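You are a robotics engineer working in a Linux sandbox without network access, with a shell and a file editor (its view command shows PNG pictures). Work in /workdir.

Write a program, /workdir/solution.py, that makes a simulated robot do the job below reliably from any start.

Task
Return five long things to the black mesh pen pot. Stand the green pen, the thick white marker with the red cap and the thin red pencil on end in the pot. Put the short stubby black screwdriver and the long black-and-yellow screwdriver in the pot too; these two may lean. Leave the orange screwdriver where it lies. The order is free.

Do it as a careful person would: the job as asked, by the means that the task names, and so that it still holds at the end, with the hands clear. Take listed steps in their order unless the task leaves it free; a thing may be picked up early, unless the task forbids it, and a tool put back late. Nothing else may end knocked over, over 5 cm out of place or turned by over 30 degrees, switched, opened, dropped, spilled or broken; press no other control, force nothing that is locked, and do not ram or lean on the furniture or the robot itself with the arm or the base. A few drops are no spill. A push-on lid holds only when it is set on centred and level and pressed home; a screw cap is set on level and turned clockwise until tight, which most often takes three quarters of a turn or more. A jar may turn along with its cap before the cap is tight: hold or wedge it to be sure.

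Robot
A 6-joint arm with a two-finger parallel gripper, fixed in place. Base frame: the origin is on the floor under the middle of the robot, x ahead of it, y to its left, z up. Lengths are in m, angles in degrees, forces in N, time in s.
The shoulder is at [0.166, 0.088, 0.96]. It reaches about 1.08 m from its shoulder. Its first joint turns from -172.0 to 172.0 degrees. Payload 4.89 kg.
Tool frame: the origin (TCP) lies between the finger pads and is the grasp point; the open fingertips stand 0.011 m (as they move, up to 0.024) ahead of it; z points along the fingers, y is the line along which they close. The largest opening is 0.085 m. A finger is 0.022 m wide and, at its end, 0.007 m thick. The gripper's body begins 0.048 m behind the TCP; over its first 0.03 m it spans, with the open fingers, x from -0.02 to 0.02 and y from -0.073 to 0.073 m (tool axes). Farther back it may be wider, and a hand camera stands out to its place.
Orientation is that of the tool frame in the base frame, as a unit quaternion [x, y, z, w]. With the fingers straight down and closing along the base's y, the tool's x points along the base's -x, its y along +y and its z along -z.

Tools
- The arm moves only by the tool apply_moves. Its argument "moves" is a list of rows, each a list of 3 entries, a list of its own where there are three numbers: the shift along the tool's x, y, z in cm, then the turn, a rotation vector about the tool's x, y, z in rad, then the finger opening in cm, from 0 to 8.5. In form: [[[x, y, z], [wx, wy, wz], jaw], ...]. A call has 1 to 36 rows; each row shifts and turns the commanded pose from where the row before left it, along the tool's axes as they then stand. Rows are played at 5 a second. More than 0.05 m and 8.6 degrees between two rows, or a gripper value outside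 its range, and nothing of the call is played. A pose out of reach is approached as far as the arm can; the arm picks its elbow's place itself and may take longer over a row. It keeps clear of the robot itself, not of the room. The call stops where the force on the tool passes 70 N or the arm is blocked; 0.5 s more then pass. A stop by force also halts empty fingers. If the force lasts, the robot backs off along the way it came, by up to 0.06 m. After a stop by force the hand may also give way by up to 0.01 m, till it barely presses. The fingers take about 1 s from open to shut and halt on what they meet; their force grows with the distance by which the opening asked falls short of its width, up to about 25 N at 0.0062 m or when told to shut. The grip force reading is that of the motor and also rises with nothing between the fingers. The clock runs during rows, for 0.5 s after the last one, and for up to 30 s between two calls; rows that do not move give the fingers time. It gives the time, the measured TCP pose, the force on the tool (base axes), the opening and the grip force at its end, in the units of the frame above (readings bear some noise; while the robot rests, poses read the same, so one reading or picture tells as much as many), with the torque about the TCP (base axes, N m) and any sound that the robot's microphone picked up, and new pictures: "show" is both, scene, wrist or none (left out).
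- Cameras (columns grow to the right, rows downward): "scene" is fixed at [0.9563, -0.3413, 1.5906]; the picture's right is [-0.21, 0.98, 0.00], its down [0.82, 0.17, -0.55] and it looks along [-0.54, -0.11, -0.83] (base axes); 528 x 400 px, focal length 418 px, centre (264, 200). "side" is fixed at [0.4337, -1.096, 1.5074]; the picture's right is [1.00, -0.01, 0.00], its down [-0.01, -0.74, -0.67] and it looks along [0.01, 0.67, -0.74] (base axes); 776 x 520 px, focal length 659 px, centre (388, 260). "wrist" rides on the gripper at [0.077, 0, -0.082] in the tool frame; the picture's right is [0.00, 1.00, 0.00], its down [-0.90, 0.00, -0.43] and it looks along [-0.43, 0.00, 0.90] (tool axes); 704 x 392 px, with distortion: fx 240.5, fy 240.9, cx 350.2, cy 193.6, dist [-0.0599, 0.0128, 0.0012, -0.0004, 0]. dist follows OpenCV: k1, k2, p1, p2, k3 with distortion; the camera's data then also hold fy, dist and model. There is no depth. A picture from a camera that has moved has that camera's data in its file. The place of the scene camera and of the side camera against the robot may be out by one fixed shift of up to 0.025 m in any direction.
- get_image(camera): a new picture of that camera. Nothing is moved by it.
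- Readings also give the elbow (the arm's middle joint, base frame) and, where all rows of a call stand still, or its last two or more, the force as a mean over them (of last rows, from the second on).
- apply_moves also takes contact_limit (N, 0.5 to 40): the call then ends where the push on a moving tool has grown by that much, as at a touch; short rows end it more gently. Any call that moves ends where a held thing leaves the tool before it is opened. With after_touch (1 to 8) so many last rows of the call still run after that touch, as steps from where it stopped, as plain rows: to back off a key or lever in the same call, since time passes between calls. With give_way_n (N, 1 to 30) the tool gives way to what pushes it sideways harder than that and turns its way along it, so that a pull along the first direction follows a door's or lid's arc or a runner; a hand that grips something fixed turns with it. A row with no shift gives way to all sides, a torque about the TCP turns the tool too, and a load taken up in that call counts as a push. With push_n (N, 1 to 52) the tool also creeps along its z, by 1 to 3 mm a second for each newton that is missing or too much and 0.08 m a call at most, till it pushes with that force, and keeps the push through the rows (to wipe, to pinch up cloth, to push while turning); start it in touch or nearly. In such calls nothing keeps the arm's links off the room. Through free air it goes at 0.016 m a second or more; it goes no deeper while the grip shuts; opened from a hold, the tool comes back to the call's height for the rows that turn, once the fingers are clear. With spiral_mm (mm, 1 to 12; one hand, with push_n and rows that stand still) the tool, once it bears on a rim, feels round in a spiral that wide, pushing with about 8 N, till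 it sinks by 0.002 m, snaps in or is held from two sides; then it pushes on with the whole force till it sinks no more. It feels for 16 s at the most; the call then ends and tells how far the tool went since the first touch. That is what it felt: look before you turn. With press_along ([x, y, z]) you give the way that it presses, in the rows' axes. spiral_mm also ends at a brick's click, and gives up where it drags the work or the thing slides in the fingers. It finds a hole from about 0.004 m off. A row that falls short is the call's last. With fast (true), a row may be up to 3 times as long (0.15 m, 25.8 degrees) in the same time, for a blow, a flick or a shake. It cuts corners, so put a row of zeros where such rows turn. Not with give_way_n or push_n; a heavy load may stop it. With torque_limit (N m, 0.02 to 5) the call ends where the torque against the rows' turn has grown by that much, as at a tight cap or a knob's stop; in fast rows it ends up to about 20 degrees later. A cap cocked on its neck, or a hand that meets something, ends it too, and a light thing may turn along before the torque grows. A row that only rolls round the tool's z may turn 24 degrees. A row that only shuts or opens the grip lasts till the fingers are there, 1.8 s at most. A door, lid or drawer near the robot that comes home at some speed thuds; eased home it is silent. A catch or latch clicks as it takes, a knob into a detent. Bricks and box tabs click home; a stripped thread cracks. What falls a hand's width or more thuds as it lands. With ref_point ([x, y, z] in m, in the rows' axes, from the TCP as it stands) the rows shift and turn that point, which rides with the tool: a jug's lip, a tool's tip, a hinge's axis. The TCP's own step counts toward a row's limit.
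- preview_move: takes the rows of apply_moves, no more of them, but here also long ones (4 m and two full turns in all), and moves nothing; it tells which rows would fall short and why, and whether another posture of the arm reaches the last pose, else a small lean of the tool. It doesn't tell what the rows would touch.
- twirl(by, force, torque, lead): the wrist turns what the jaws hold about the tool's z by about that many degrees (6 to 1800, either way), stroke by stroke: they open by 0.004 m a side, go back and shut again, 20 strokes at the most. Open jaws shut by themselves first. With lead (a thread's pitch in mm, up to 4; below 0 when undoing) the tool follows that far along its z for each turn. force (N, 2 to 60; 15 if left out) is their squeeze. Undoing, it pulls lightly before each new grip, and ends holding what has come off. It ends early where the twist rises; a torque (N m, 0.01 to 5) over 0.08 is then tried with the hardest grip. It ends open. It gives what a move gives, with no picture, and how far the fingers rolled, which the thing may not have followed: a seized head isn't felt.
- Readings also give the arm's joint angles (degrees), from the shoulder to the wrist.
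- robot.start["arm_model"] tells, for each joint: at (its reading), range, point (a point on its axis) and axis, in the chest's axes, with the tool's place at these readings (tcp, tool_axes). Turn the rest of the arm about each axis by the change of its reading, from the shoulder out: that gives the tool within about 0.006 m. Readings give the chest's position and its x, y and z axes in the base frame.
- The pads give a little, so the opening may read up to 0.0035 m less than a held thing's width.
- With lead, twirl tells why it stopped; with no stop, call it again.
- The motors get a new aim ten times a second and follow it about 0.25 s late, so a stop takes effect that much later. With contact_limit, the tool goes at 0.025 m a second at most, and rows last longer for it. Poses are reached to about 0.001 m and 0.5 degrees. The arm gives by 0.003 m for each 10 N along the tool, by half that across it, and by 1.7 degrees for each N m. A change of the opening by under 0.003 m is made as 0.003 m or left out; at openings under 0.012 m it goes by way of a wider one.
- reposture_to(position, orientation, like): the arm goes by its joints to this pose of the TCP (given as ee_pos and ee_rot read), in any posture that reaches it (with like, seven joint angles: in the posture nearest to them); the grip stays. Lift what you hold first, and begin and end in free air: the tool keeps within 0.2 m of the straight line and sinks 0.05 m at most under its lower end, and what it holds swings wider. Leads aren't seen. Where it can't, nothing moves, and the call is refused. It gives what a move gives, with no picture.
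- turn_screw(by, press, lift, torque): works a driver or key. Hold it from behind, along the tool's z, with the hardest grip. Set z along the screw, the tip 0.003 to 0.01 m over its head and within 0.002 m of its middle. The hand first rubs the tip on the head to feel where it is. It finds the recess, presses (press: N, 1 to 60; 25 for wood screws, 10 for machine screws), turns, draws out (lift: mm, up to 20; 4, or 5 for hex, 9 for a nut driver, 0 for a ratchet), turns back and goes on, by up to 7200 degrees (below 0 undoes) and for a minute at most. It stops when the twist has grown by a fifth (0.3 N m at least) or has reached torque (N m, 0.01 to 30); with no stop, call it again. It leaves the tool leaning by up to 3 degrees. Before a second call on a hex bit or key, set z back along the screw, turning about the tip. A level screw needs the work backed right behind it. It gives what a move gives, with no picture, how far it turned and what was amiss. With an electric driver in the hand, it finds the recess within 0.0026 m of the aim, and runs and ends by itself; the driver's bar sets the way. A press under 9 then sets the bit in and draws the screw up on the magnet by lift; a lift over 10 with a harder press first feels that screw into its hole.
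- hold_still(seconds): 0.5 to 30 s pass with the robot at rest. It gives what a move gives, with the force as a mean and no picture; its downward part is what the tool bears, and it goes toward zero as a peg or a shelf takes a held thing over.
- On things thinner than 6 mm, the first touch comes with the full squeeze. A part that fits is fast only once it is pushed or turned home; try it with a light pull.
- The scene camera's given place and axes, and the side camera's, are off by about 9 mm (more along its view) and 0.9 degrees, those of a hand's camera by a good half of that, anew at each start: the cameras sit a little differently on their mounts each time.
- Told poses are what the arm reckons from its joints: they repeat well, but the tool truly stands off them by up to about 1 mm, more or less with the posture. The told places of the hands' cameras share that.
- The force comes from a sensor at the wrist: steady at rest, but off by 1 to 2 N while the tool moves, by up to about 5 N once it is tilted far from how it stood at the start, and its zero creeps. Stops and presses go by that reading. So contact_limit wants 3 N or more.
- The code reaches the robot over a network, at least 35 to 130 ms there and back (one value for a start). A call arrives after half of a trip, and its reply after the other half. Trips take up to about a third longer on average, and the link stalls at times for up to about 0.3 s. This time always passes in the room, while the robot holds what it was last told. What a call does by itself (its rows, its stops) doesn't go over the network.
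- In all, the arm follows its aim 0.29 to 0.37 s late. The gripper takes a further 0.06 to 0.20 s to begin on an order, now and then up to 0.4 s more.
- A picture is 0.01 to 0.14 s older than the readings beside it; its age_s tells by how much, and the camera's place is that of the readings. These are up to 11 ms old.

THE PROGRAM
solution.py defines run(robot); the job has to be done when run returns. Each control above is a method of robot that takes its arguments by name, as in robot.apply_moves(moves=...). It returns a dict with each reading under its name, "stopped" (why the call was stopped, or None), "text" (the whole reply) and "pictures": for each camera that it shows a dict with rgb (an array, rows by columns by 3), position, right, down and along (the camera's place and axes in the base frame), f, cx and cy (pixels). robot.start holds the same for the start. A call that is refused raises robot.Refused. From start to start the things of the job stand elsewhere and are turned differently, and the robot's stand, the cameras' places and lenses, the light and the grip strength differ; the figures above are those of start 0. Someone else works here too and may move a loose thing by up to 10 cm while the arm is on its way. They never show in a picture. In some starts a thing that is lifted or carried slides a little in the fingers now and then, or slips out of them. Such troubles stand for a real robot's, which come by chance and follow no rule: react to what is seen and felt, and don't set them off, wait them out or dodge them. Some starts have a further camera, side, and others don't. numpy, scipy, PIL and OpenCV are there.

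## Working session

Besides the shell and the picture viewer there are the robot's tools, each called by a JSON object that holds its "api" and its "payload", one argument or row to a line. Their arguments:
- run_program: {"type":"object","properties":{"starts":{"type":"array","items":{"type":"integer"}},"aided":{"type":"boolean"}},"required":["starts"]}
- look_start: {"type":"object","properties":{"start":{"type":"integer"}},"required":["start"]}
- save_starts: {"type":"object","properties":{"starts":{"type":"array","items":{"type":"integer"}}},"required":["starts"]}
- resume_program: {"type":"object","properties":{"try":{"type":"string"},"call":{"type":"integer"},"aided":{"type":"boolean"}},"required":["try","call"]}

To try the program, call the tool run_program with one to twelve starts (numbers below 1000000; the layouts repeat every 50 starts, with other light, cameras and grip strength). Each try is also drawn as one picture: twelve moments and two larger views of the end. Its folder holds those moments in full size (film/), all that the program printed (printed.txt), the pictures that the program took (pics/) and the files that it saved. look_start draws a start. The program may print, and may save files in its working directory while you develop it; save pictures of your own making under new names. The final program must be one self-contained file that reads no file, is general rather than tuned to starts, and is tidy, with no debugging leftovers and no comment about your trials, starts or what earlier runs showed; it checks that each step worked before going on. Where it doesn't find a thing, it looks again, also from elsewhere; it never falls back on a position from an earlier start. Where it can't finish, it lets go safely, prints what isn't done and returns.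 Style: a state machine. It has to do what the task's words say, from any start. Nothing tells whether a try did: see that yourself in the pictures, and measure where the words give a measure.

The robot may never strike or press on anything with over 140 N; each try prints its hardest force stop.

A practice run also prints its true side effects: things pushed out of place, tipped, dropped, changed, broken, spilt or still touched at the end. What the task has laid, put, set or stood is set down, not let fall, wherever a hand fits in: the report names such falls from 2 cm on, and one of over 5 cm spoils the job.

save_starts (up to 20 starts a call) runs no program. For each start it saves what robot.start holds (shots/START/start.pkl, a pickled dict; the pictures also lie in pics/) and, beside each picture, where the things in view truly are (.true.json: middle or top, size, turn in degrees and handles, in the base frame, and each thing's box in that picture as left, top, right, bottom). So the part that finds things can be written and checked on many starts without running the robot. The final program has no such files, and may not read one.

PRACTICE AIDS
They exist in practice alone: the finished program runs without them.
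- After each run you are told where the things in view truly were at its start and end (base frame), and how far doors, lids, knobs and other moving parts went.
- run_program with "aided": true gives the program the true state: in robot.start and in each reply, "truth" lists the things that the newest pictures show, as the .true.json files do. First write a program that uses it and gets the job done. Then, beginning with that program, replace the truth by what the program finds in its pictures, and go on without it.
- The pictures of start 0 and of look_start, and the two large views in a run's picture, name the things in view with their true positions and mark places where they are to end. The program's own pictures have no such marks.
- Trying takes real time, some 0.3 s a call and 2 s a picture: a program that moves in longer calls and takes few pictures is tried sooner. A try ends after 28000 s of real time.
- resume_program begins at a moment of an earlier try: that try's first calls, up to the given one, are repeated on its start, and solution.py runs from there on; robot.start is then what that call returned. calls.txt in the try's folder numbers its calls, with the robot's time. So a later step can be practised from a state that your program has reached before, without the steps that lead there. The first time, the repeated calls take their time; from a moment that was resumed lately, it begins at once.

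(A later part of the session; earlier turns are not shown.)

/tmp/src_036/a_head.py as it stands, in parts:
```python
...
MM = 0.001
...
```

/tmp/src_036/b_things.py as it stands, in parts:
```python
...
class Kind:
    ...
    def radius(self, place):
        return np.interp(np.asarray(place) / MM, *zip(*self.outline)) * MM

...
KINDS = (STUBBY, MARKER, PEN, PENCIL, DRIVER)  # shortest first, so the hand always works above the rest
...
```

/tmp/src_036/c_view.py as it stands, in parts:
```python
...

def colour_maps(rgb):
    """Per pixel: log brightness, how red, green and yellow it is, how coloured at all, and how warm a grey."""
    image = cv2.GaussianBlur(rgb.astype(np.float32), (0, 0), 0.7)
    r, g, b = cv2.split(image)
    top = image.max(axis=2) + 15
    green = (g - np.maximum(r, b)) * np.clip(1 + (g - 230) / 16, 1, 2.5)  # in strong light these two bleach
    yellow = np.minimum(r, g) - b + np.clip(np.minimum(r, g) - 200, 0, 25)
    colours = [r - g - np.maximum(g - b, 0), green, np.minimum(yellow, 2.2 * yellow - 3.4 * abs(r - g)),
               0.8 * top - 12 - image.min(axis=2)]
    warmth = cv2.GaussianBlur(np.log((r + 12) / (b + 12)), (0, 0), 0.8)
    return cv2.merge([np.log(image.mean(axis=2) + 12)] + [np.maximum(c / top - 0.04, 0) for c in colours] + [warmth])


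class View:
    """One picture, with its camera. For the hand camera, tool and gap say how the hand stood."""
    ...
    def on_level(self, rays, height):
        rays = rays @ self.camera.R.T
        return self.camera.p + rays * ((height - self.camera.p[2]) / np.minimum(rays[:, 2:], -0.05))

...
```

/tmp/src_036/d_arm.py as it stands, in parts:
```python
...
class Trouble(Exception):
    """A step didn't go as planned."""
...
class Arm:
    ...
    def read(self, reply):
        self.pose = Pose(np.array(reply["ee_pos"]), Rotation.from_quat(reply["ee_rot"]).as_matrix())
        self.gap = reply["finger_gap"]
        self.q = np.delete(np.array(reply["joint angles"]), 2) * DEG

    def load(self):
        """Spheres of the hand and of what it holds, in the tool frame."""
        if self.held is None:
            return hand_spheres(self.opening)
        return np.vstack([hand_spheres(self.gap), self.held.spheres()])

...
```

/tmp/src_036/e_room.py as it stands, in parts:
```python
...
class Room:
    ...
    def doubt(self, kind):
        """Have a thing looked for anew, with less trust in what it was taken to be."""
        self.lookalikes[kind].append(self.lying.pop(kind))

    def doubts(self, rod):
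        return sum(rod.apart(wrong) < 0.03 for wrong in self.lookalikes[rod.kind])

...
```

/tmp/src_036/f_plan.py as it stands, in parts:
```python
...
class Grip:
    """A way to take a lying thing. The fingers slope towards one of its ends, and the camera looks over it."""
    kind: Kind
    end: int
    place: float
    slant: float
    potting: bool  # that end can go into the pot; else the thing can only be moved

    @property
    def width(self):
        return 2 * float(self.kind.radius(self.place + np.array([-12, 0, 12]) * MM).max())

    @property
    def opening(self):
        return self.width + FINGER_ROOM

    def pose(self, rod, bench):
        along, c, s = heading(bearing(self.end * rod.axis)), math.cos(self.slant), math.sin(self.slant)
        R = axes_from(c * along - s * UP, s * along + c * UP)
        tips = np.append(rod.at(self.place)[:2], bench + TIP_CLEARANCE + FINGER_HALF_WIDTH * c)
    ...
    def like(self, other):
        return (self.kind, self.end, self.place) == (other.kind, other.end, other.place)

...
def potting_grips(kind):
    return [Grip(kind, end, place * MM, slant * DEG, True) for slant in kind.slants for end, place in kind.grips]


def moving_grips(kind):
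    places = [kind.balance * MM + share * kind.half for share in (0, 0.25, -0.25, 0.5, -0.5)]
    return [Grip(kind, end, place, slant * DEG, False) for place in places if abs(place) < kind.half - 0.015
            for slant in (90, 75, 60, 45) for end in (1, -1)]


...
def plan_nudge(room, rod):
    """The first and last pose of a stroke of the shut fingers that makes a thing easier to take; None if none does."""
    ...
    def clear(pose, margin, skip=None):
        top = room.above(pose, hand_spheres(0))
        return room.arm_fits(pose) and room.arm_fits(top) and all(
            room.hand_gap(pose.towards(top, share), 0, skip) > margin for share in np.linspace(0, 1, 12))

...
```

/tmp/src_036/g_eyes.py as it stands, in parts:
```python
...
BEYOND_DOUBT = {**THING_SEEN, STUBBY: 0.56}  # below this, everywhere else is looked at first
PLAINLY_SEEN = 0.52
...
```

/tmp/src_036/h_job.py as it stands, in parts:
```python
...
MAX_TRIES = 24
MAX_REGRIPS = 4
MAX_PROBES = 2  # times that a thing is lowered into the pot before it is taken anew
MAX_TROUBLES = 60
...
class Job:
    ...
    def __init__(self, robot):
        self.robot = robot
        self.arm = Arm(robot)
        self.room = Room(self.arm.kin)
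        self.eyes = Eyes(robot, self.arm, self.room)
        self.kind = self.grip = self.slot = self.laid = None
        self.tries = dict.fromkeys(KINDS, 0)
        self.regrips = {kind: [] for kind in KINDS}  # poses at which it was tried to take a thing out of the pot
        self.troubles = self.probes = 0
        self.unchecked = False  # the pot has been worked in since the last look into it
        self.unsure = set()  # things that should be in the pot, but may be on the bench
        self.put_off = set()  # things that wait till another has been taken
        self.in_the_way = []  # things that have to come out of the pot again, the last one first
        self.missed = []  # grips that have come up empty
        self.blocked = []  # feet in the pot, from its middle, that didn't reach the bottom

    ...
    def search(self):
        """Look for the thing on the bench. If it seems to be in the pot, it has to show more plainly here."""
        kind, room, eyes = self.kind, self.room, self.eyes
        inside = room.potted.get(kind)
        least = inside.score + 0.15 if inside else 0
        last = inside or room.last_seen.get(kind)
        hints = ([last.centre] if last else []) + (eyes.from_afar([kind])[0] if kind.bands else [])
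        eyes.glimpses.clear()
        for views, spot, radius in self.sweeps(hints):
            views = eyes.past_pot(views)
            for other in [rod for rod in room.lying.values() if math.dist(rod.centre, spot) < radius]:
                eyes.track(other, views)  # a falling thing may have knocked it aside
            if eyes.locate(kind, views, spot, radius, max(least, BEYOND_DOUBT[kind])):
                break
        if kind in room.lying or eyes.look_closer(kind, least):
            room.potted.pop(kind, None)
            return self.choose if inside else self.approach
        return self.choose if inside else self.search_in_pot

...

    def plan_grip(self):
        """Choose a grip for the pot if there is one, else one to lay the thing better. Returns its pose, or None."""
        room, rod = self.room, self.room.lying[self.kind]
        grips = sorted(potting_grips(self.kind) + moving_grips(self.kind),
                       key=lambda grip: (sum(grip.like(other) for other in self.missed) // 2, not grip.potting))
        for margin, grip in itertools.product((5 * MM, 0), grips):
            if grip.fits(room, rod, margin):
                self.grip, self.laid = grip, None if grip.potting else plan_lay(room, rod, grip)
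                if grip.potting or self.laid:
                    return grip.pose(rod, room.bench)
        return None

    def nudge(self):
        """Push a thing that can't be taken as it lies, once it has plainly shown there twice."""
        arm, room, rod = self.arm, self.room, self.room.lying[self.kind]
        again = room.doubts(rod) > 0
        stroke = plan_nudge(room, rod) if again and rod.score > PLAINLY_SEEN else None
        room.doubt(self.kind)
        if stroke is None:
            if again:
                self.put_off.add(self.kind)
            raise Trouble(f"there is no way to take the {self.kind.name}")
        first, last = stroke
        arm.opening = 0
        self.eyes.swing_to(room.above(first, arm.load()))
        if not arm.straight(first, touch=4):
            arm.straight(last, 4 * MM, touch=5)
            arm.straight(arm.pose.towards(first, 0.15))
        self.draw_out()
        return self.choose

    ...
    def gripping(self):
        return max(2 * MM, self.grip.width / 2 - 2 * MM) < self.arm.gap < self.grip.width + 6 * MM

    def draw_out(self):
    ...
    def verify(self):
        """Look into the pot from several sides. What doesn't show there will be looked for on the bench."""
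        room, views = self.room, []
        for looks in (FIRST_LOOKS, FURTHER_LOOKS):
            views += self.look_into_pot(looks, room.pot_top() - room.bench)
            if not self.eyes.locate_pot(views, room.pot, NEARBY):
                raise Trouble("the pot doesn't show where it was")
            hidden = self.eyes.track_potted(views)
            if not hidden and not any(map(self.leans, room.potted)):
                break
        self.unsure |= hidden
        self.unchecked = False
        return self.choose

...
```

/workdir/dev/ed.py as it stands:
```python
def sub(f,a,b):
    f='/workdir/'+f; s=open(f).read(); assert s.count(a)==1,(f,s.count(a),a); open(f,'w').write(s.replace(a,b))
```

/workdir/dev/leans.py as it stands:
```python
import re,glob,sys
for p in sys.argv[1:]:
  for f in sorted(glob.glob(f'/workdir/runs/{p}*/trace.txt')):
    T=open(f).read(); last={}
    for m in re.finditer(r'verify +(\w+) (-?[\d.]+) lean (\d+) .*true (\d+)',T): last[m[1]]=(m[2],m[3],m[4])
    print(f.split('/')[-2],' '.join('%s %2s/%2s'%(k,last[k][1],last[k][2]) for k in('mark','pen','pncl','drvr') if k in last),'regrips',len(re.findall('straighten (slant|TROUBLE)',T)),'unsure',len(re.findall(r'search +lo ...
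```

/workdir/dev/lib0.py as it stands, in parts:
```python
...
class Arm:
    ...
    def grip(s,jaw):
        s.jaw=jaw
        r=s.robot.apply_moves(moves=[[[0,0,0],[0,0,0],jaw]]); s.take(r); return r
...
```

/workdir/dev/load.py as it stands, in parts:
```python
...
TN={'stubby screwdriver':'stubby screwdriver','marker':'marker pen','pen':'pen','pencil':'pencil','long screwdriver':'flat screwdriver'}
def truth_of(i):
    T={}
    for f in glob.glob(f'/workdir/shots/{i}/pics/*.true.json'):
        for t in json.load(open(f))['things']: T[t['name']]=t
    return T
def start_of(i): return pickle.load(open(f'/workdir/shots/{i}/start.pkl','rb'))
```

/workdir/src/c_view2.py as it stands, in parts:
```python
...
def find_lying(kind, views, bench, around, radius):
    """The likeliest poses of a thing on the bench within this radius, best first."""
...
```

```bash
cd /workdir && python3 - <<'E'
exec(open('dev/ed.py').read())
sub('src/c_view.py','''def colour_maps(rgb):''','''def balanced(rgb):
    """The picture without its colour cast; most of what it shows is grey."""
    pixels = rgb[::4, ::4].reshape(-1, 3) + 1.0
    cast = np.median(pixels / pixels.mean(axis=1, keepdims=True), axis=0)
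    return np.minimum(rgb * (cast.max() / cast), 255).astype(np.float32)


def colour_maps(rgb):''')
sub('src/c_view.py','cv2.GaussianBlur(rgb.astype(np.float32), (0, 0), 0.7)','cv2.GaussianBlur(balanced(rgb), (0, 0), 0.7)')
sub('src/f_plan.py','''    @property
    def width(self):
        return 2 * float(self.kind.radius(self.place + np.array([-12, 0, 12]) * MM).max())
''','''    def widths(self):
        """How thick the thing is at the fingertips and to either side of them."""
        return 2 * self.kind.radius(self.place + np.array([-12, 0, 12]) * MM)

    @property
    def width(self):
        return float(self.widths().max())
''')
sub('src/h_job.py','''        return max(2 * MM, self.grip.width / 2 - 2 * MM) < self.arm.gap < self.grip.width + 6 * MM
''','''        widths = self.grip.widths()
        return max(2 * MM, widths.min() / 2 - 2 * MM) < self.arm.gap < widths.max() + 6 * MM
''')
sub('src/h_job.py','''        grips = sorted(potting_grips(self.kind) + moving_grips(self.kind),
                       key=lambda grip: (sum(grip.like(other) for other in self.missed) // 2, not grip.potting))
''','''        grips = [grip for grip in potting_grips(self.kind) + moving_grips(self.kind) if self.misses(grip) < MAX_MISSES]
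        grips.sort(key=lambda grip: (self.misses(grip) // 2, not grip.potting))
''')
sub('src/h_job.py','''    def plan_grip(self):''','''    def misses(self, grip):
        return sum(map(grip.like, self.missed))

    def plan_grip(self):''')
sub('src/h_job.py','''MAX_REGRIPS = 4
''','''MAX_MISSES = 3  # with one grip
MAX_REGRIPS = 4
''')
sub('src/h_job.py','''        if stroke is None:
            if again:
                self.put_off.add(self.kind)
''','''        if again:
            self.missed.clear()
        if stroke is None:
            if again:
                self.put_off.add(self.kind)
''')
sub('src/h_job.py','''least = inside.score + 0.15 if inside else 0''','''least = max(inside.score + 0.15, BEYOND_DOUBT[kind]) if inside else 0''')
sub('src/h_job.py','''        self.unsure |= hidden
        self.unchecked = False''','''        self.unsure |= hidden - self.hidden
        self.hidden, self.unchecked = hidden, False''')
sub('src/h_job.py','''        self.unsure = set()  # things''','''        self.hidden = set()  # things in the pot that didn't show at the last look into it
        self.unsure = set()  # things''')
sub('src/h_job.py','''        self.probes = 0
        for record''','''        self.probes = 0
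        self.hidden.discard(self.kind)
        for record''')
E
python3 dev/lint.py; sed -n '/def nudge/,/return self.choose/p' src/h_job.py; cat > /tmp/afar.py <<'E'
exec(open('/workdir/dev/load.py').read())
import os
bad=0;n=0
for i in sorted(map(int,os.listdir('/workdir/shots')))[:40]:
    S=start_of(i); T=truth_of(i); views=[View(p) for k,p in S['pictures'].items() if k!='wrist']; aim=views[0].on_level(np.array([[0.,0,1]]),.75)[0]; e=[]
    for k in KINDS[1:]:
        fits=sorted([r for v in views for r in find_lying(k,[v],.75,aim,.6)[:1]],key=lambda r:-r.score)
        e.append(round(math.dist(fits[0].centre,T[TN[k.name]]['centre']),2) if fits and fits[0].score>.44 and TN[k.name] in T else None)
    if sum(x is None or x>.06 for x in e)>0: print(i,e,end='; ')
E
python3 /tmp/afar.py
```

```text
unused ['__init__']
1841 lines
    def nudge(self):
        """Push a thing that can't be taken as it lies, once it has plainly shown there twice."""
        arm, room, rod = self.arm, self.room, self.room.lying[self.kind]
        again = room.doubts(rod) > 0
        stroke = plan_nudge(room, rod) if again and rod.score > PLAINLY_SEEN else None
        room.doubt(self.kind)
        if again:
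            self.missed.clear()
        if stroke is None:
            if again:
                self.put_off.add(self.kind)
            raise Trouble(f"there is no way to take the {self.kind.name}")
        first, last = stroke
        arm.opening = 0
        self.eyes.swing_to(room.above(first, arm.load()))
        if not arm.straight(first, touch=4):
            arm.straight(last, 4 * MM, touch=5)
            arm.straight(arm.pose.towards(first, 0.15))
        self.draw_out()
        return self.choose
27 [0.02, 0.07, 0.02, 0.02]; 
```

```bash
cd /workdir && grep -n "room.lying\|self.lying" src/f_plan.py src/e_room.py; python3 - <<'E'
exec(open('dev/ed.py').read())
sub('src/h_job.py','''        again = room.doubts(rod) > 0
        stroke = plan_nudge(room, rod) if again and rod.score > PLAINLY_SEEN else None
        room.doubt(self.kind)
        if again:
            self.missed.clear()
        if stroke is None:
            if again:
                self.put_off.add(self.kind)
            raise Trouble(f"there is no way to take the {self.kind.name}")
''','''        room.doubt(self.kind)
        if room.doubts(rod) < 2:
            raise Trouble(f"there is no way to take the {self.kind.name}")
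        self.missed.clear()
        stroke = plan_nudge(room, rod) if rod.score > PLAINLY_SEEN else None
        if stroke is None:
            self.put_off.add(self.kind)
            raise Trouble(f"there is no way to take or push the {self.kind.name}")
''')
E
python3 dev/lint.py; sh dev/mk.sh
```

```text
src/e_room.py:29:        self.lying = {}
src/e_room.py:37:        self.lying[rod.kind] = self.last_seen[rod.kind] = rod
src/e_room.py:42:        self.lookalikes[kind].append(self.lying.pop(kind))
unused ['__init__']
1840 lines
```

{"api": "run_program", "payload": {
  "starts": [175,176,182,183,184,185,186,187,188,189],
  "aided": true
}}

```text
start 175: the program ran to its end; ended at 380 s after 183 calls; force stops 0; side effects: none; picture: runs/038_start175/film.png
truly, at the start (base frame, m): pen middle [0.83, -0.418, 0.755], turned 116.0 degrees; pen pot middle [0.292, -0.757, 0.799], turned 171.0 degrees; marker pen middle [0.573, -0.313, 0.759], turned 17.0 degrees; pencil middle [0.398, -0.401, 0.754], turned 146.0 degrees; stubby screwdriver middle [0.529, -0.625, 0.766], turned -61.0 degrees; flat screwdriver middle [0.39, -0.597, 0.765], turned 101.0 degrees
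truly, at the end (base frame, m): pen middle [0.269, -0.741, 0.824], turned 124.0 degrees; pen pot middle [0.293, -0.758, 0.799], turned 171.0 degrees; marker pen middle [0.27, -0.764, 0.821], turned -77.0 degrees; pencil middle [0.313, -0.733, 0.839], turned 60.0 degrees; stubby screwdriver middle [0.299, -0.772, 0.801], turned 114.0 degrees; flat screwdriver middle [0.283, -0.721, 0.858], turned -85.0 degrees; parts scale middle [0.09, -0.72, 0.759], turned 180.0 degrees; pliers middle [0.151, -0.902, 0.758], turned 168.0 degrees; parts scale tare button middle [0.035, -0.634, 0.769], slid to -0.0 (shut 0.0, open 0.002); cross screwdriver middle [0.288, -0.935, 0.765], turned -94.0 degrees; empty tape core middle [0.15, -1.0, 0.759], turned 180.0 degrees; insulating tape middle [0.215, -1.015, 0.759], turned 180.0 degrees; nut middle [-0.098, -0.648, 0.768], turned -180.0 degrees; red power slider middle [0.4, -0.99, 0.783], slid to 0.011 (shut 0.0, open 0.011); nut middle [-0.124, -0.68, 0.768], turned -155.0 degrees; steel parts dish middle [-0.12, -0.66, 0.771], turned 180.0 degrees
truly, parts that move: space bar slides from 0 (shut) to 2 (open) mm: -0 at the start, -0 to -0 on the way, -0 at the end; Alt Gr key slides from 0 (shut) to 2 (open) mm: -0 at the start, -0 to -0 on the way, -0 at the end; Alt key slides from 0 (shut) to 2 (open) mm: -0 at the start, -0 to -0 on the way, -0 at the end; right Ctrl key slides from 0 (shut) to 2 (open) mm: -0 at the start, -0 to -0 on the way, -0 at the end; Menu key slides from 0 (shut) to 2 (open) mm: -0 at the start, -0 to -0 on the way, -0 at the end; B key slides from 0 (shut) to 2 (open) mm: -0 at the start, -0 to -0 on the way, -0 at the end; N key slides from 0 (shut) to 2 (open) mm: -0 at the start, -0 to -0 on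 the way, -0 at the end; V key slides from 0 (shut) to 2 (open) mm: -0 at the start, -0 to -0 on the way, -0 at the end

start 176: the program ran to its end; ended at 635 s after 321 calls; force stops 0; side effects: none; picture: runs/038_start176/film.png
truly, at the start (base frame, m): pen middle [0.693, -0.396, 0.755], turned 36.0 degrees; pen pot middle [0.316, -0.673, 0.799], turned 139.0 degrees; marker pen middle [0.427, -0.411, 0.759], turned 92.0 degrees; pencil middle [0.233, -0.461, 0.754], turned -1.0 degrees; stubby screwdriver middle [0.5, -0.518, 0.766], turned -71.0 degrees; flat screwdriver middle [0.25, -0.585, 0.765], turned -180.0 degrees
truly, at the end (base frame, m): pen middle [0.293, -0.659, 0.824], turned 139.0 degrees; pen pot middle [0.316, -0.674, 0.799], turned 138.0 degrees; marker pen middle [0.295, -0.685, 0.821], turned -7.0 degrees; pencil middle [0.338, -0.651, 0.839], turned -125.0 degrees; stubby screwdriver middle [0.324, -0.689, 0.801], turned 135.0 degrees; flat screwdriver middle [0.309, -0.636, 0.852], turned -84.0 degrees; parts scale middle [0.09, -0.72, 0.759], turned 180.0 degrees; parts scale tare button middle [0.035, -0.634, 0.769], slid to -0.0 (shut 0.0, open 0.002); pliers middle [0.151, -0.902, 0.758], turned 168.0 degrees; cross screwdriver middle [0.288, -0.935, 0.765], turned -94.0 degrees; blue backup stick middle [0.537, -0.775, 0.754], turned -70.0 degrees; steel parts dish middle [-0.12, -0.66, 0.771], turned 180.0 degrees; orange rescue stick middle [0.527, -0.822, 0.754], turned -105.0 degrees; empty tape core middle [0.15, -1.0, 0.759], turned 180.0 degrees
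truly, parts that move: right Ctrl key slides from 0 (shut) to 2 (open) mm: -0 at the start, -0 to -0 on the way, -0 at the end; right Shift key slides from 0 (shut) to 2 (open) mm: -0 at the start, -0 to -0 on the way, -0 at the end; Alt Gr key slides from 0 (shut) to 2 (open) mm: -0 at the start, -0 to -0 on the way, -0 at the end; Slash key slides from 0 (shut) to 2 (open) mm: -0 at the start, -0 to -0 on the way, -0 at the end; full stop key slides from 0 (shut) to 2 (open) mm: -0 at the start, -0 to -0 on the way, -0 at the end; right arrow key slides from 0 (shut) to 2 (open) mm: -0 at the start, -0 to -0 on the way, -0 at the end; down arrow key slides from 0 (shut) to 2 (open) mm: -0 at the start, -0 to -0 on the way, -0 at the end; left arrow key slides from 0 (shut) to 2 (open) mm: -0 at the start, -0 to -0 on the way, -0 at the end
take: stopped in row 5: the held thing left the tool; the commanded pose is now the measured one
take: stopped in row 6: the held thing left the tool; the commanded pose is now the measured one
carry: stopped in row 5: the held thing left the tool; the commanded pose is now the measured one
take: stopped in row 6: the held thing left the tool; the commanded pose is now the measured one
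carry: stopped in row 8: the held thing left the tool; the commanded pose is now the measured one
take: stopped in row 6: the held thing left the tool; the commanded pose is now the measured one

start 182: the program ran to its end; ended at 373 s after 183 calls; force stops 0; side effects: none; picture: runs/038_start182/film.png
truly, at the start (base frame, m): pen middle [0.774, -0.543, 0.755], turned -7.0 degrees; pen pot middle [0.252, -0.787, 0.799], turned 42.0 degrees; marker pen middle [0.654, -0.428, 0.759], turned 146.0 degrees; pencil middle [0.383, -0.512, 0.754], turned -31.0 degrees; stubby screwdriver middle [0.374, -0.681, 0.766], turned -102.0 degrees; flat screwdriver middle [0.253, -0.61, 0.765], turned 97.0 degrees
truly, at the end (base frame, m): pen middle [0.234, -0.768, 0.824], turned -73.0 degrees; pen pot middle [0.252, -0.788, 0.799], turned 42.0 degrees; marker pen middle [0.231, -0.794, 0.821], turned -80.0 degrees; pencil middle [0.282, -0.78, 0.838], turned 2.0 degrees; stubby screwdriver middle [0.257, -0.803, 0.801], turned 110.0 degrees; flat screwdriver middle [0.253, -0.75, 0.858], turned -96.0 degrees; parts scale middle [0.09, -0.77, 0.759], turned 180.0 degrees; parts scale tare button middle [0.035, -0.684, 0.769], slid to -0.0 (shut 0.0, open 0.002); pliers middle [0.151, -0.952, 0.758], turned 168.0 degrees; cross screwdriver middle [0.288, -0.985, 0.765], turned -94.0 degrees; nut middle [-0.098, -0.698, 0.768], turned -180.0 degrees; nut middle [-0.124, -0.73, 0.768], turned -155.0 degrees; steel parts dish middle [-0.12, -0.71, 0.771], turned 180.0 degrees; empty tape core middle [0.15, -1.05, 0.759], turned 180.0 degrees; nut middle [-0.142, -0.694, 0.768], turned -130.0 degrees; sponge middle [-0.135, -0.85, 0.766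]
truly, parts that move: down arrow key slides from 0 (shut) to 2 (open) mm: -0 at the start, -0 to -0 on the way, -0 at the end; left arrow key slides from 0 (shut) to 2 (open) mm: -0 at the start, -0 to -0 on the way, -0 at the end; right arrow key slides from 0 (shut) to 2 (open) mm: -0 at the start, -0 to -0 on the way, -0 at the end; up arrow key slides from 0 (shut) to 2 (open) mm: -0 at the start, -0 to -0 on the way, -0 at the end; Slash key slides from 0 (shut) to 2 (open) mm: -0 at the start, -0 to -0 on the way, -0 at the end; right Shift key slides from 0 (shut) to 2 (open) mm: -0 at the start, -0 to -0 on the way, -0 at the end; Quote key slides from 0 (shut) to 2 (open) mm: -0 at the start, -0 to -0 on the way, -0 at the end; right Ctrl key slides from 0 (shut) to 2 (open) mm: -0 at the start, -0 to -0 on the way, -0 at the end

start 183: the program ran to its end; ended at 330 s after 165 calls; force stops 0; side effects: none; picture: runs/038_start183/film.png
truly, at the start (base frame, m): pen middle [0.724, -0.378, 0.755], turned 94.0 degrees; pen pot middle [0.523, -0.69, 0.799], turned 10.0 degrees; marker pen middle [0.487, -0.502, 0.759], turned -141.0 degrees; pencil middle [0.673, -0.49, 0.754], turned 2.0 degrees; stubby screwdriver middle [0.357, -0.361, 0.766], turned -94.0 degrees; flat screwdriver middle [0.283, -0.671, 0.765], turned 83.0 degrees
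truly, at the end (base frame, m): pen middle [0.504, -0.675, 0.824], turned 146.0 degrees; pen pot middle [0.525, -0.691, 0.799], turned 10.0 degrees; marker pen middle [0.508, -0.705, 0.821], turned -58.0 degrees; pencil middle [0.542, -0.665, 0.84], turned -126.0 degrees; stubby screwdriver middle [0.537, -0.701, 0.801], turned 132.0 degrees; flat screwdriver middle [0.515, -0.652, 0.857], turned -82.0 degrees; blue backup stick middle [0.587, -0.775, 0.754], turned -70.0 degrees; orange rescue stick middle [0.577, -0.822, 0.754], turned -105.0 degrees; memory card middle [0.648, -0.678, 0.751], turned -140.0 degrees; memory card middle [0.654, -0.728, 0.751], turned 162.0 degrees; white data plug at the switch middle [0.515, -0.926, 0.765], turned -180.0 degrees; cross screwdriver middle [0.338, -0.935, 0.765], turned -94.0 degrees; spare drive middle [0.65, -0.788, 0.751], turned -156.0 degrees; brass spacer middle [0.643, -0.847, 0.753], turned -75.0 degrees; red power slider middle [0.45, -0.99, 0.783], slid to 0.011 (shut 0.0, open 0.011); brass spacer middle [0.628, -0.875, 0.753], turned -118.0 degrees
truly, parts that move: right arrow key slides from 0 (shut) to 2 (open) mm: -0 at the start, -0 to -0 on the way, -0 at the end; down arrow key slides from 0 (shut) to 2 (open) mm: -0 at the start, -0 to -0 on the way, -0 at the end; left arrow key slides from 0 (shut) to 2 (open) mm: -0 at the start, -0 to -0 on the way, -0 at the end; up arrow key slides from 0 (shut) to 2 (open) mm: -0 at the start, -0 to -0 on the way, -0 at the end; right Ctrl key slides from 0 (shut) to 2 (open) mm: -0 at the start, -0 to -0 on the way, -0 at the end; right Shift key slides from 0 (shut) to 2 (open) mm: -0 at the start, -0 to -0 on the way, -0 at the end; parts scale tare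 button slides from 0 (shut) to 2 (open) mm: -0 at the start, -0 to -0 on the way, -0 at the end; red power slider slides from 0 (shut) to 11 (open) mm: 11 at the start, 11 to 11 on the way, 11 at the end

start 184: the program ran to its end; ended at 378 s after 189 calls; force stops 0; side effects: none; picture: runs/038_start184/film.png
truly, at the start (base frame, m): pen middle [0.679, -0.39, 0.755], turned -55.0 degrees; pen pot middle [0.418, -0.716, 0.799], turned -159.0 degrees; marker pen middle [0.488, -0.416, 0.759], turned 166.0 degrees; pencil middle [0.483, -0.489, 0.754], turned -19.0 degrees; stubby screwdriver middle [0.256, -0.555, 0.766], turned 44.0 degrees; flat screwdriver middle [0.3, -0.635, 0.765], turned -180.0 degrees
truly, at the end (base frame, m): pen middle [0.396, -0.716, 0.823], turned 38.0 degrees; pen pot middle [0.42, -0.717, 0.799], turned -159.0 degrees; marker pen middle [0.401, -0.728, 0.822], turned -60.0 degrees; pencil middle [0.443, -0.697, 0.839], turned 29.0 degrees; stubby screwdriver middle [0.43, -0.729, 0.801], turned 123.0 degrees; flat screwdriver middle [0.418, -0.678, 0.858], turned -97.0 degrees; blue backup stick middle [0.587, -0.825, 0.754], turned -70.0 degrees; memory card middle [0.648, -0.728, 0.751], turned -140.0 degrees; memory card middle [0.654, -0.778, 0.751], turned 162.0 degrees; orange rescue stick middle [0.577, -0.872, 0.754], turned -105.0 degrees; spare drive middle [0.65, -0.838, 0.751], turned -156.0 degrees; brass spacer middle [0.643, -0.897, 0.753], turned -75.0 degrees; brass spacer middle [0.665, -0.882, 0.753], turned -20.0 degrees; white data plug at the switch middle [0.515, -0.976, 0.765], turned -180.0 degrees; cross screwdriver middle [0.338, -0.985, 0.765], turned -94.0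 degrees; network switch middle [0.5, -1.023, 0.765], turned -180.0 degrees
truly, parts that move: right Ctrl key slides from 0 (shut) to 2 (open) mm: -0 at the start, -0 to -0 on the way, -0 at the end; Alt Gr key slides from 0 (shut) to 2 (open) mm: -0 at the start, -0 to -0 on the way, -0 at the end; right Shift key slides from 0 (shut) to 2 (open) mm: -0 at the start, -0 to -0 on the way, -0 at the end; Slash key slides from 0 (shut) to 2 (open) mm: -0 at the start, -0 to -0 on the way, -0 at the end; full stop key slides from 0 (shut) to 2 (open) mm: -0 at the start, -0 to -0 on the way, -0 at the end; right arrow key slides from 0 (shut) to 2 (open) mm: -0 at the start, -0 to -0 on the way, -0 at the end; down arrow key slides from 0 (shut) to 2 (open) mm: -0 at the start, -0 to -0 on the way, -0 at the end; left arrow key slides from 0 (shut) to 2 (open) mm: -0 at the start, -0 to -0 on the way, -0 at the end

start 185: the program ran to its end; ended at 332 s after 165 calls; force stops 0; side effects: none; picture: runs/038_start185/film.png
truly, at the start (base frame, m): pen middle [0.457, -0.387, 0.755], turned 29.0 degrees; pen pot middle [0.276, -0.687, 0.799], turned 99.0 degrees; marker pen middle [0.624, -0.356, 0.759], turned -32.0 degrees; pencil middle [0.522, -0.675, 0.754], turned 121.0 degrees; stubby screwdriver middle [0.318, -0.427, 0.766], turned -5.0 degrees; flat screwdriver middle [0.25, -0.585, 0.765], turned -180.0 degrees; parts scale tare button middle [0.035, -0.634, 0.769], slid to -0.0 (shut 0.0, open 0.002); parts scale middle [0.09, -0.72, 0.759], turned 180.0 degrees; nut middle [-0.098, -0.648, 0.768], turned -180.0 degrees; steel parts dish middle [-0.12, -0.66, 0.771], turned 180.0 degrees; nut middle [-0.124, -0.68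, 0.768], turned -155.0 degrees; nut middle [-0.142, -0.644, 0.768], turned -130.0 degrees; sponge middle [-0.135, -0.8, 0.766]; pliers middle [0.151, -0.902, 0.758], turned 168.0 degrees
truly, at the end (base frame, m): pen middle [0.257, -0.666, 0.824], turned 125.0 degrees; pen pot middle [0.276, -0.687, 0.799], turned 99.0 degrees; marker pen middle [0.252, -0.689, 0.821], turned -76.0 degrees; pencil middle [0.297, -0.664, 0.839], turned 53.0 degrees; stubby screwdriver middle [0.282, -0.701, 0.801], turned 116.0 degrees; flat screwdriver middle [0.268, -0.648, 0.856], turned -79.0 degrees; parts scale middle [0.09, -0.72, 0.759], turned 180.0 degrees; parts scale tare button middle [0.035, -0.634, 0.769], slid to -0.0 (shut 0.0, open 0.002); pliers middle [0.151, -0.902, 0.758], turned 168.0 degrees; nut middle [-0.098, -0.648, 0.768], turned -180.0 degrees; cross screwdriver middle [0.288, -0.935, 0.765], turned -94.0 degrees; steel parts dish middle [-0.12, -0.66, 0.771], turned 180.0 degrees; nut middle [-0.124, -0.68, 0.768], turned -155.0 degrees; nut middle [-0.142, -0.644, 0.768], turned -130.0 degrees
truly, parts that move: parts scale tare button slides from 0 (shut) to 2 (open) mm: -0 at the start, -0 to -0 on the way, -0 at the end; right arrow key slides from 0 (shut) to 2 (open) mm: -0 at the start, -0 to -0 on the way, -0 at the end; down arrow key slides from 0 (shut) to 2 (open) mm: -0 at the start, -0 to -0 on the way, -0 at the end; up arrow key slides from 0 (shut) to 2 (open) mm: -0 at the start, -0 to -0 on the way, -0 at the end; top pedestal drawer slides from 0 (shut) to 455 (open) mm: 0 at the start, 0 to 0 on the way, 0 at the end; red power slider slides from 0 (shut) to 11 (open) mm: 11 at the start, 11 to 11 on the way, 11 at the end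; left arrow key slides from 0 (shut) to 2 (open) mm: -0 at the start, -0 to -0 on the way, -0 at the end; right Ctrl key slides from 0 (shut) to 2 (open) mm: -0 at the start, -0 to -0 on the way, -0 at the end

start 186: the program ran to its end; ended at 456 s after 234 calls; force stops 0; side effects: none; picture: runs/038_start186/film.png
truly, at the start (base frame, m): pen middle [0.684, -0.451, 0.755], turned 59.0 degrees; pen pot middle [0.486, -0.717, 0.799], turned -37.0 degrees; marker pen middle [0.774, -0.401, 0.759], turned -79.0 degrees; pencil middle [0.538, -0.428, 0.754], turned -56.0 degrees; stubby screwdriver middle [0.37, -0.478, 0.766], turned -129.0 degrees; flat screwdriver middle [0.3, -0.585, 0.765], turned -180.0 degrees
truly, at the end (base frame, m): pen middle [0.461, -0.706, 0.824], turned 145.0 degrees; pen pot middle [0.486, -0.717, 0.799], turned -36.0 degrees; marker pen middle [0.467, -0.731, 0.821], turned -64.0 degrees; pencil middle [0.502, -0.691, 0.839], turned -118.0 degrees; stubby screwdriver middle [0.496, -0.729, 0.801], turned 127.0 degrees; flat screwdriver middle [0.469, -0.681, 0.856], turned -71.0 degrees; blue backup stick middle [0.587, -0.775, 0.754], turned -70.0 degrees; cross screwdriver middle [0.338, -0.935, 0.765], turned -94.0 degrees; orange rescue stick middle [0.577, -0.822, 0.754], turned -105.0 degrees; white data plug at the switch middle [0.515, -0.926, 0.765], turned -180.0 degrees; parts scale middle [0.14, -0.72, 0.759], turned 180.0 degrees; red power slider middle [0.45, -0.99, 0.783], slid to 0.011 (shut 0.0, open 0.011); pliers middle [0.201, -0.902, 0.758], turned 168.0 degrees; memory card middle [0.648, -0.678, 0.751], turned -140.0 degrees; network switch middle [0.5, -0.973,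 0.765], turned -180.0 degrees; memory card middle [0.654, -0.728, 0.751], turned 162.0 degrees
truly, parts that move: down arrow key slides from 0 (shut) to 2 (open) mm: -0 at the start, -0 to -0 on the way, -0 at the end; right arrow key slides from 0 (shut) to 2 (open) mm: -0 at the start, -0 to -0 on the way, -0 at the end; left arrow key slides from 0 (shut) to 2 (open) mm: -0 at the start, -0 to -0 on the way, -0 at the end; up arrow key slides from 0 (shut) to 2 (open) mm: -0 at the start, -0 to -0 on the way, -0 at the end; right Ctrl key slides from 0 (shut) to 2 (open) mm: -0 at the start, -0 to -0 on the way, -0 at the end; Alt Gr key slides from 0 (shut) to 2 (open) mm: -0 at the start, -0 to -0 on the way, -0 at the end; right Shift key slides from 0 (shut) to 2 (open) mm: -0 at the start, -0 to -0 on the way, -0 at the end; parts scale tare button slides from 0 (shut) to 2 (open) mm: -0 at the start, -0 to -0 on the way, -0 at the end
carry: stopped in row 1: the held thing left the tool; the commanded pose is now the measured one
approach: the pencil is not where it was seen
take: stopped in row 5: the held thing left the tool; the commanded pose is now the measured one

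start 187: the program ran to its end; ended at 640 s after 318 calls; force stops 0; side effects: none; picture: runs/038_start187/film.png
truly, at the start (base frame, m): pen middle [0.711, -0.41, 0.755], turned -54.0 degrees; pen pot middle [0.354, -0.718, 0.799], turned -76.0 degrees; marker pen middle [0.584, -0.431, 0.759], turned -69.0 degrees; pencil middle [0.256, -0.496, 0.754], turned -39.0 degrees; stubby screwdriver middle [0.515, -0.42, 0.766], turned -91.0 degrees; flat screwdriver middle [0.348, -0.62, 0.765], turned 179.0 degrees
truly, at the end (base frame, m): pen middle [0.335, -0.706, 0.823], turned -53.0 degrees; pen pot middle [0.355, -0.722, 0.799], turned -75.0 degrees; marker pen middle [0.337, -0.738, 0.821], turned -75.0 degrees; pencil middle [0.377, -0.699, 0.839], turned 56.0 degrees; stubby screwdriver middle [0.363, -0.736, 0.801], turned 121.0 degrees; flat screwdriver middle [0.348, -0.691, 0.855], turned -77.0 degrees; parts scale middle [0.09, -0.77, 0.759], turned 180.0 degrees; parts scale tare button middle [0.035, -0.684, 0.769], slid to -0.0 (shut 0.0, open 0.002); pliers middle [0.151, -0.952, 0.758], turned 168.0 degrees; cross screwdriver middle [0.288, -0.985, 0.765], turned -94.0 degrees; blue backup stick middle [0.537, -0.825, 0.754], turned -70.0 degrees; orange rescue stick middle [0.527, -0.872, 0.754], turned -105.0 degrees; white data plug at the switch middle [0.465, -0.976, 0.765], turned -180.0 degrees; red power slider middle [0.4, -1.04, 0.783], slid to 0.011 (shut 0.0, open 0.011); memory card middle [0.598, -0.728, 0.751], turned -140.0 degrees; nut middle [-0.098, -0.698, 0.768], turned -180.0 degrees
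truly, parts that move: right arrow key slides from 0 (shut) to 2 (open) mm: -0 at the start, -0 to -0 on the way, -0 at the end; down arrow key slides from 0 (shut) to 2 (open) mm: -0 at the start, -0 to -0 on the way, -0 at the end; left arrow key slides from 0 (shut) to 2 (open) mm: -0 at the start, -0 to -0 on the way, -0 at the end; up arrow key slides from 0 (shut) to 2 (open) mm: -0 at the start, -0 to -0 on the way, -0 at the end; right Ctrl key slides from 0 (shut) to 2 (open) mm: -0 at the start, -0 to -0 on the way, -0 at the end; Alt Gr key slides from 0 (shut) to 2 (open) mm: -0 at the start, -0 to -0 on the way, -0 at the end; right Shift key slides from 0 (shut) to 2 (open) mm: -0 at the start, -0 to -0 on the way, -0 at the end; parts scale tare button slides from 0 (shut) to 2 (open) mm: -0 at the start, -0 to -0 on the way, -0 at the end
take: stopped in row 4: the held thing left the tool; the commanded pose is now the measured one
take: stopped in row 4: the held thing left the tool; the commanded pose is now the measured one
take: stopped in row 5: the held thing left the tool; the commanded pose is now the measured one
take: stopped in row 8: the held thing left the tool; the commanded pose is now the measured one
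nudge: there is no way to take the long screwdriver
take: stopped in row 6: the held thing left the tool; the commanded pose is now the measured one

start 188: the program ran to its end; ended at 534 s after 266 calls; force stops 0; side effects: none; picture: runs/038_start188/film.png
truly, at the start (base frame, m): pen middle [0.944, -0.413, 0.755], turned 97.0 degrees; pen pot middle [0.555, -0.728, 0.799], turned -10.0 degrees; marker pen middle [0.614, -0.607, 0.759], turned 50.0 degrees; pencil middle [0.516, -0.545, 0.754], turned -106.0 degrees; stubby screwdriver middle [0.352, -0.812, 0.766], turned 37.0 degrees; flat screwdriver middle [0.341, -0.599, 0.765], turned 91.0 degrees; parts scale tare button middle [0.135, -0.684, 0.769], slid to -0.0 (shut 0.0, open 0.002); nut middle [0.002, -0.698, 0.768], turned -180.0 degrees
truly, at the end (base frame, m): pen middle [0.536, -0.714, 0.824], turned 155.0 degrees; pen pot middle [0.559, -0.73, 0.799], turned -9.0 degrees; marker pen middle [0.542, -0.738, 0.821], turned 177.0 degrees; pencil middle [0.58, -0.706, 0.839], turned -130.0 degrees; stubby screwdriver middle [0.57, -0.742, 0.801], turned 130.0 degrees; flat screwdriver middle [0.557, -0.699, 0.856], turned -73.0 degrees; blue backup stick middle [0.637, -0.825, 0.754], turned -70.0 degrees; orange rescue stick middle [0.627, -0.872, 0.754], turned -105.0 degrees; cross screwdriver middle [0.388, -0.985, 0.765], turned -94.0 degrees; memory card middle [0.698, -0.728, 0.751], turned -140.0 degrees; memory card middle [0.704, -0.778, 0.751], turned 162.0 degrees; white data plug at the switch middle [0.565, -0.976, 0.765], turned -180.0 degrees; spare drive middle [0.7, -0.838, 0.751], turned -156.0 degrees; parts scale middle [0.19, -0.77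, 0.759], turned 180.0 degrees; red power slider middle [0.5, -1.04, 0.783], slid to 0.011 (shut 0.0, open 0.011); brass spacer middle [0.693, -0.897, 0.753], turned -75.0 degrees
truly, parts that move: parts scale tare button slides from 0 (shut) to 2 (open) mm: -0 at the start, -0 to -0 on the way, -0 at the end; left arrow key slides from 0 (shut) to 2 (open) mm: -0 at the start, -0 to -0 on the way, -0 at the end; Alt Gr key slides from 0 (shut) to 2 (open) mm: -0 at the start, -0 to -0 on the way, -0 at the end; right Ctrl key slides from 0 (shut) to 2 (open) mm: -0 at the start, -0 to -0 on the way, -0 at the end; down arrow key slides from 0 (shut) to 2 (open) mm: -0 at the start, -0 to -0 on the way, -0 at the end; space bar slides from 0 (shut) to 2 (open) mm: -0 at the start, -0 to -0 on the way, -0 at the end; right arrow key slides from 0 (shut) to 2 (open) mm: -0 at the start, -0 to -0 on the way, -0 at the end; up arrow key slides from 0 (shut) to 2 (open) mm: -0 at the start, -0 to -0 on the way, -0 at the end
take: stopped in row 5: the held thing left the tool; the commanded pose is now the measured one
carry: stopped in row 7: the held thing left the tool; the commanded pose is now the measured one
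carry: stopped in row 7: the held thing left the tool; the commanded pose is now the measured one

start 189: the program ran to its end; ended at 376 s after 189 calls; force stops 0; side effects: none; picture: runs/038_start189/film.png
truly, at the start (base frame, m): pen middle [0.639, -0.352, 0.755], turned 39.0 degrees; pen pot middle [0.326, -0.74, 0.799], turned 63.0 degrees; marker pen middle [0.484, -0.341, 0.759], turned 86.0 degrees; pencil middle [0.519, -0.475, 0.754], turned 33.0 degrees; stubby screwdriver middle [0.282, -0.456, 0.766], turned 105.0 degrees; flat screwdriver middle [0.3, -0.585, 0.765], turned 180.0 degrees
truly, at the end (base frame, m): pen middle [0.305, -0.725, 0.824], turned 132.0 degrees; pen pot middle [0.327, -0.741, 0.799], turned 63.0 degrees; marker pen middle [0.307, -0.751, 0.821], turned -73.0 degrees; pencil middle [0.35, -0.72, 0.839], turned 38.0 degrees; stubby screwdriver middle [0.333, -0.756, 0.801], turned 124.0 degrees; flat screwdriver middle [0.318, -0.704, 0.851], turned -91.0 degrees; parts scale middle [0.14, -0.72, 0.759], turned 180.0 degrees; parts scale tare button middle [0.085, -0.634, 0.769], slid to -0.0 (shut 0.0, open 0.002); pliers middle [0.2, -0.902, 0.758], turned 168.0 degrees; cross screwdriver middle [0.338, -0.935, 0.765], turned -94.0 degrees; empty tape core middle [0.2, -1.0, 0.759], turned 180.0 degrees; nut middle [-0.048, -0.648, 0.768], turned 180.0 degrees; insulating tape middle [0.265, -1.015, 0.759], turned 180.0 degrees; nut middle [-0.074, -0.68, 0.768], turned -155.0 degrees; steel parts dish middle [-0.07, -0.66, 0.771], turned 180.0 degrees; red power slider middle [0.45, -0.99, 0.783], slid to 0.011 (shut 0.0, open 0.011)
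truly, parts that move: right arrow key slides from 0 (shut) to 2 (open) mm: -0 at the start, -0 to -0 on the way, -0 at the end; down arrow key slides from 0 (shut) to 2 (open) mm: -0 at the start, -0 to -0 on the way, -0 at the end; left arrow key slides from 0 (shut) to 2 (open) mm: -0 at the start, -0 to -0 on the way, -0 at the end; up arrow key slides from 0 (shut) to 2 (open) mm: -0 at the start, -0 to -0 on the way, -0 at the end; right Ctrl key slides from 0 (shut) to 2 (open) mm: -0 at the start, -0 to -0 on the way, -0 at the end; Alt Gr key slides from 0 (shut) to 2 (open) mm: -0 at the start, -0 to -0 on the way, -0 at the end; full stop key slides from 0 (shut) to 2 (open) mm: -0 at the start, -0 to -0 on the way, -0 at the end; Comma key slides from 0 (shut) to 2 (open) mm: -0 at the start, -0 to -0 on the way, -0 at the end
```

```bash
cd /workdir && python3 dev/leans.py 038 | cut -c1-90; grep -h -E "drvr (end|Trouble)|take +slant|NUDGED" runs/038_start{176,187}/trace.txt | cut -c1-100 | tail -24; cat runs/03[0-8]*/trace.txt | grep -E "take +slant" | awk '{print $7, ($9>25?"thick":($9>15?"mid":"thin"))}' | sort | uniq -c | sort -k2n | tr '\n' ';'
```

```text
038_start175 mark  6/ 0 pen  9/ 8 pncl  8/ 8 drvr 14/ 8 regrips 0 unsure 0
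038_start176 mark  1/ 0 pen 10/ 8 pncl 11/10 drvr 22/19 regrips 0 unsure 0
038_start182 mark  1/ 0 pen 11/10 pncl 14/ 9 drvr 12/ 8 regrips 0 unsure 0
038_start183 mark  1/ 0 pen 12/ 9 pncl  8/ 4 drvr 14/12 regrips 0 unsure 0
038_start184 mark  2/ 1 pen 14/ 7 pncl  9/ 6 drvr 12/ 9 regrips 0 unsure 0
038_start185 mark  2/ 0 pen 10/ 9 pncl 11/ 9 drvr 16/14 regrips 0 unsure 0
038_start186 mark  3/ 0 pen 11/ 9 pncl 10/ 6 drvr 16/14 regrips 0 unsure 0
038_start187 mark  1/ 0 pen 11/12 pncl 11/ 6 drvr 21/25 regrips 0 unsure 0
038_start188 mark  1/ 0 pen  8/ 8 pncl  8/ 5 drvr 20/24 regrips 0 unsure 0
038_start189 mark  1/ 0 pen 11/ 8 pncl 10/ 8 drvr 25/20 regrips 0 unsure 0
 188   369 take     slant 45 place 40 gap 8.8
 217   422 take     slant 45 place 50 gap 7.7
 256   493 take     slant 65 place -50 gap 7.7
 280   546 approach drvr end -1 slant 60 potting 0 -> take
 285   556 take     slant 60 place -45 gap 32.8
 298   590 approach drvr end 1 slant 45 potting 1 -> take
 303   601 take     slant 45 place -52 gap 33.7
  31    77 take     slant 35 place 27 gap 6.0
  60   129 take     slant 55 place 44 gap 20.1
 108   215 take     slant 45 place -42 gap 10.0
 157   301 take     slant 45 place 50 gap 7.7
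 181   348 approach drvr end 1 slant 45 potting 1 -> take
 186   357 take     TROUBLE drvr Trouble('stopped in row 5: the held thing left the tool; the comman
 201   383 approach drvr end 1 slant 45 potting 1 -> take
 206   393 take     TROUBLE drvr Trouble('stopped in row 8: the held thing left the tool; the comman
 220   422 approach drvr end -1 slant 45 potting 0 -> recover
 221   424 nudge    TROUBLE drvr Trouble('there is no way to take the long screwdriver') gap 38.8 at
 233   453 nudge    NUDGED
 245   478 approach drvr end -1 slant 60 potting 0 -> take
 250   488 take     TROUBLE drvr Trouble('stopped in row 6: the held thing left the tool; the comman
 277   550 approach drvr end -1 slant 45 potting 0 -> take
 282   560 take     slant 45 place -18 gap 26.9
 295   596 approach drvr end 1 slant 45 potting 1 -> take
 300   606 take     slant 45 place -52 gap 33.7
     80 -52 thick;     16 -50 thin;     21 -45 thick;     27 -42 thin;     46 -26 thick;      1 -22 thin;      1 -18 mid;      2 -18 thick;      1 -14 thick;      7 0 thin;     11 0 mid;    101 27 thin;     57 40 thin;     82 44 mid;     73 50 thin;
```

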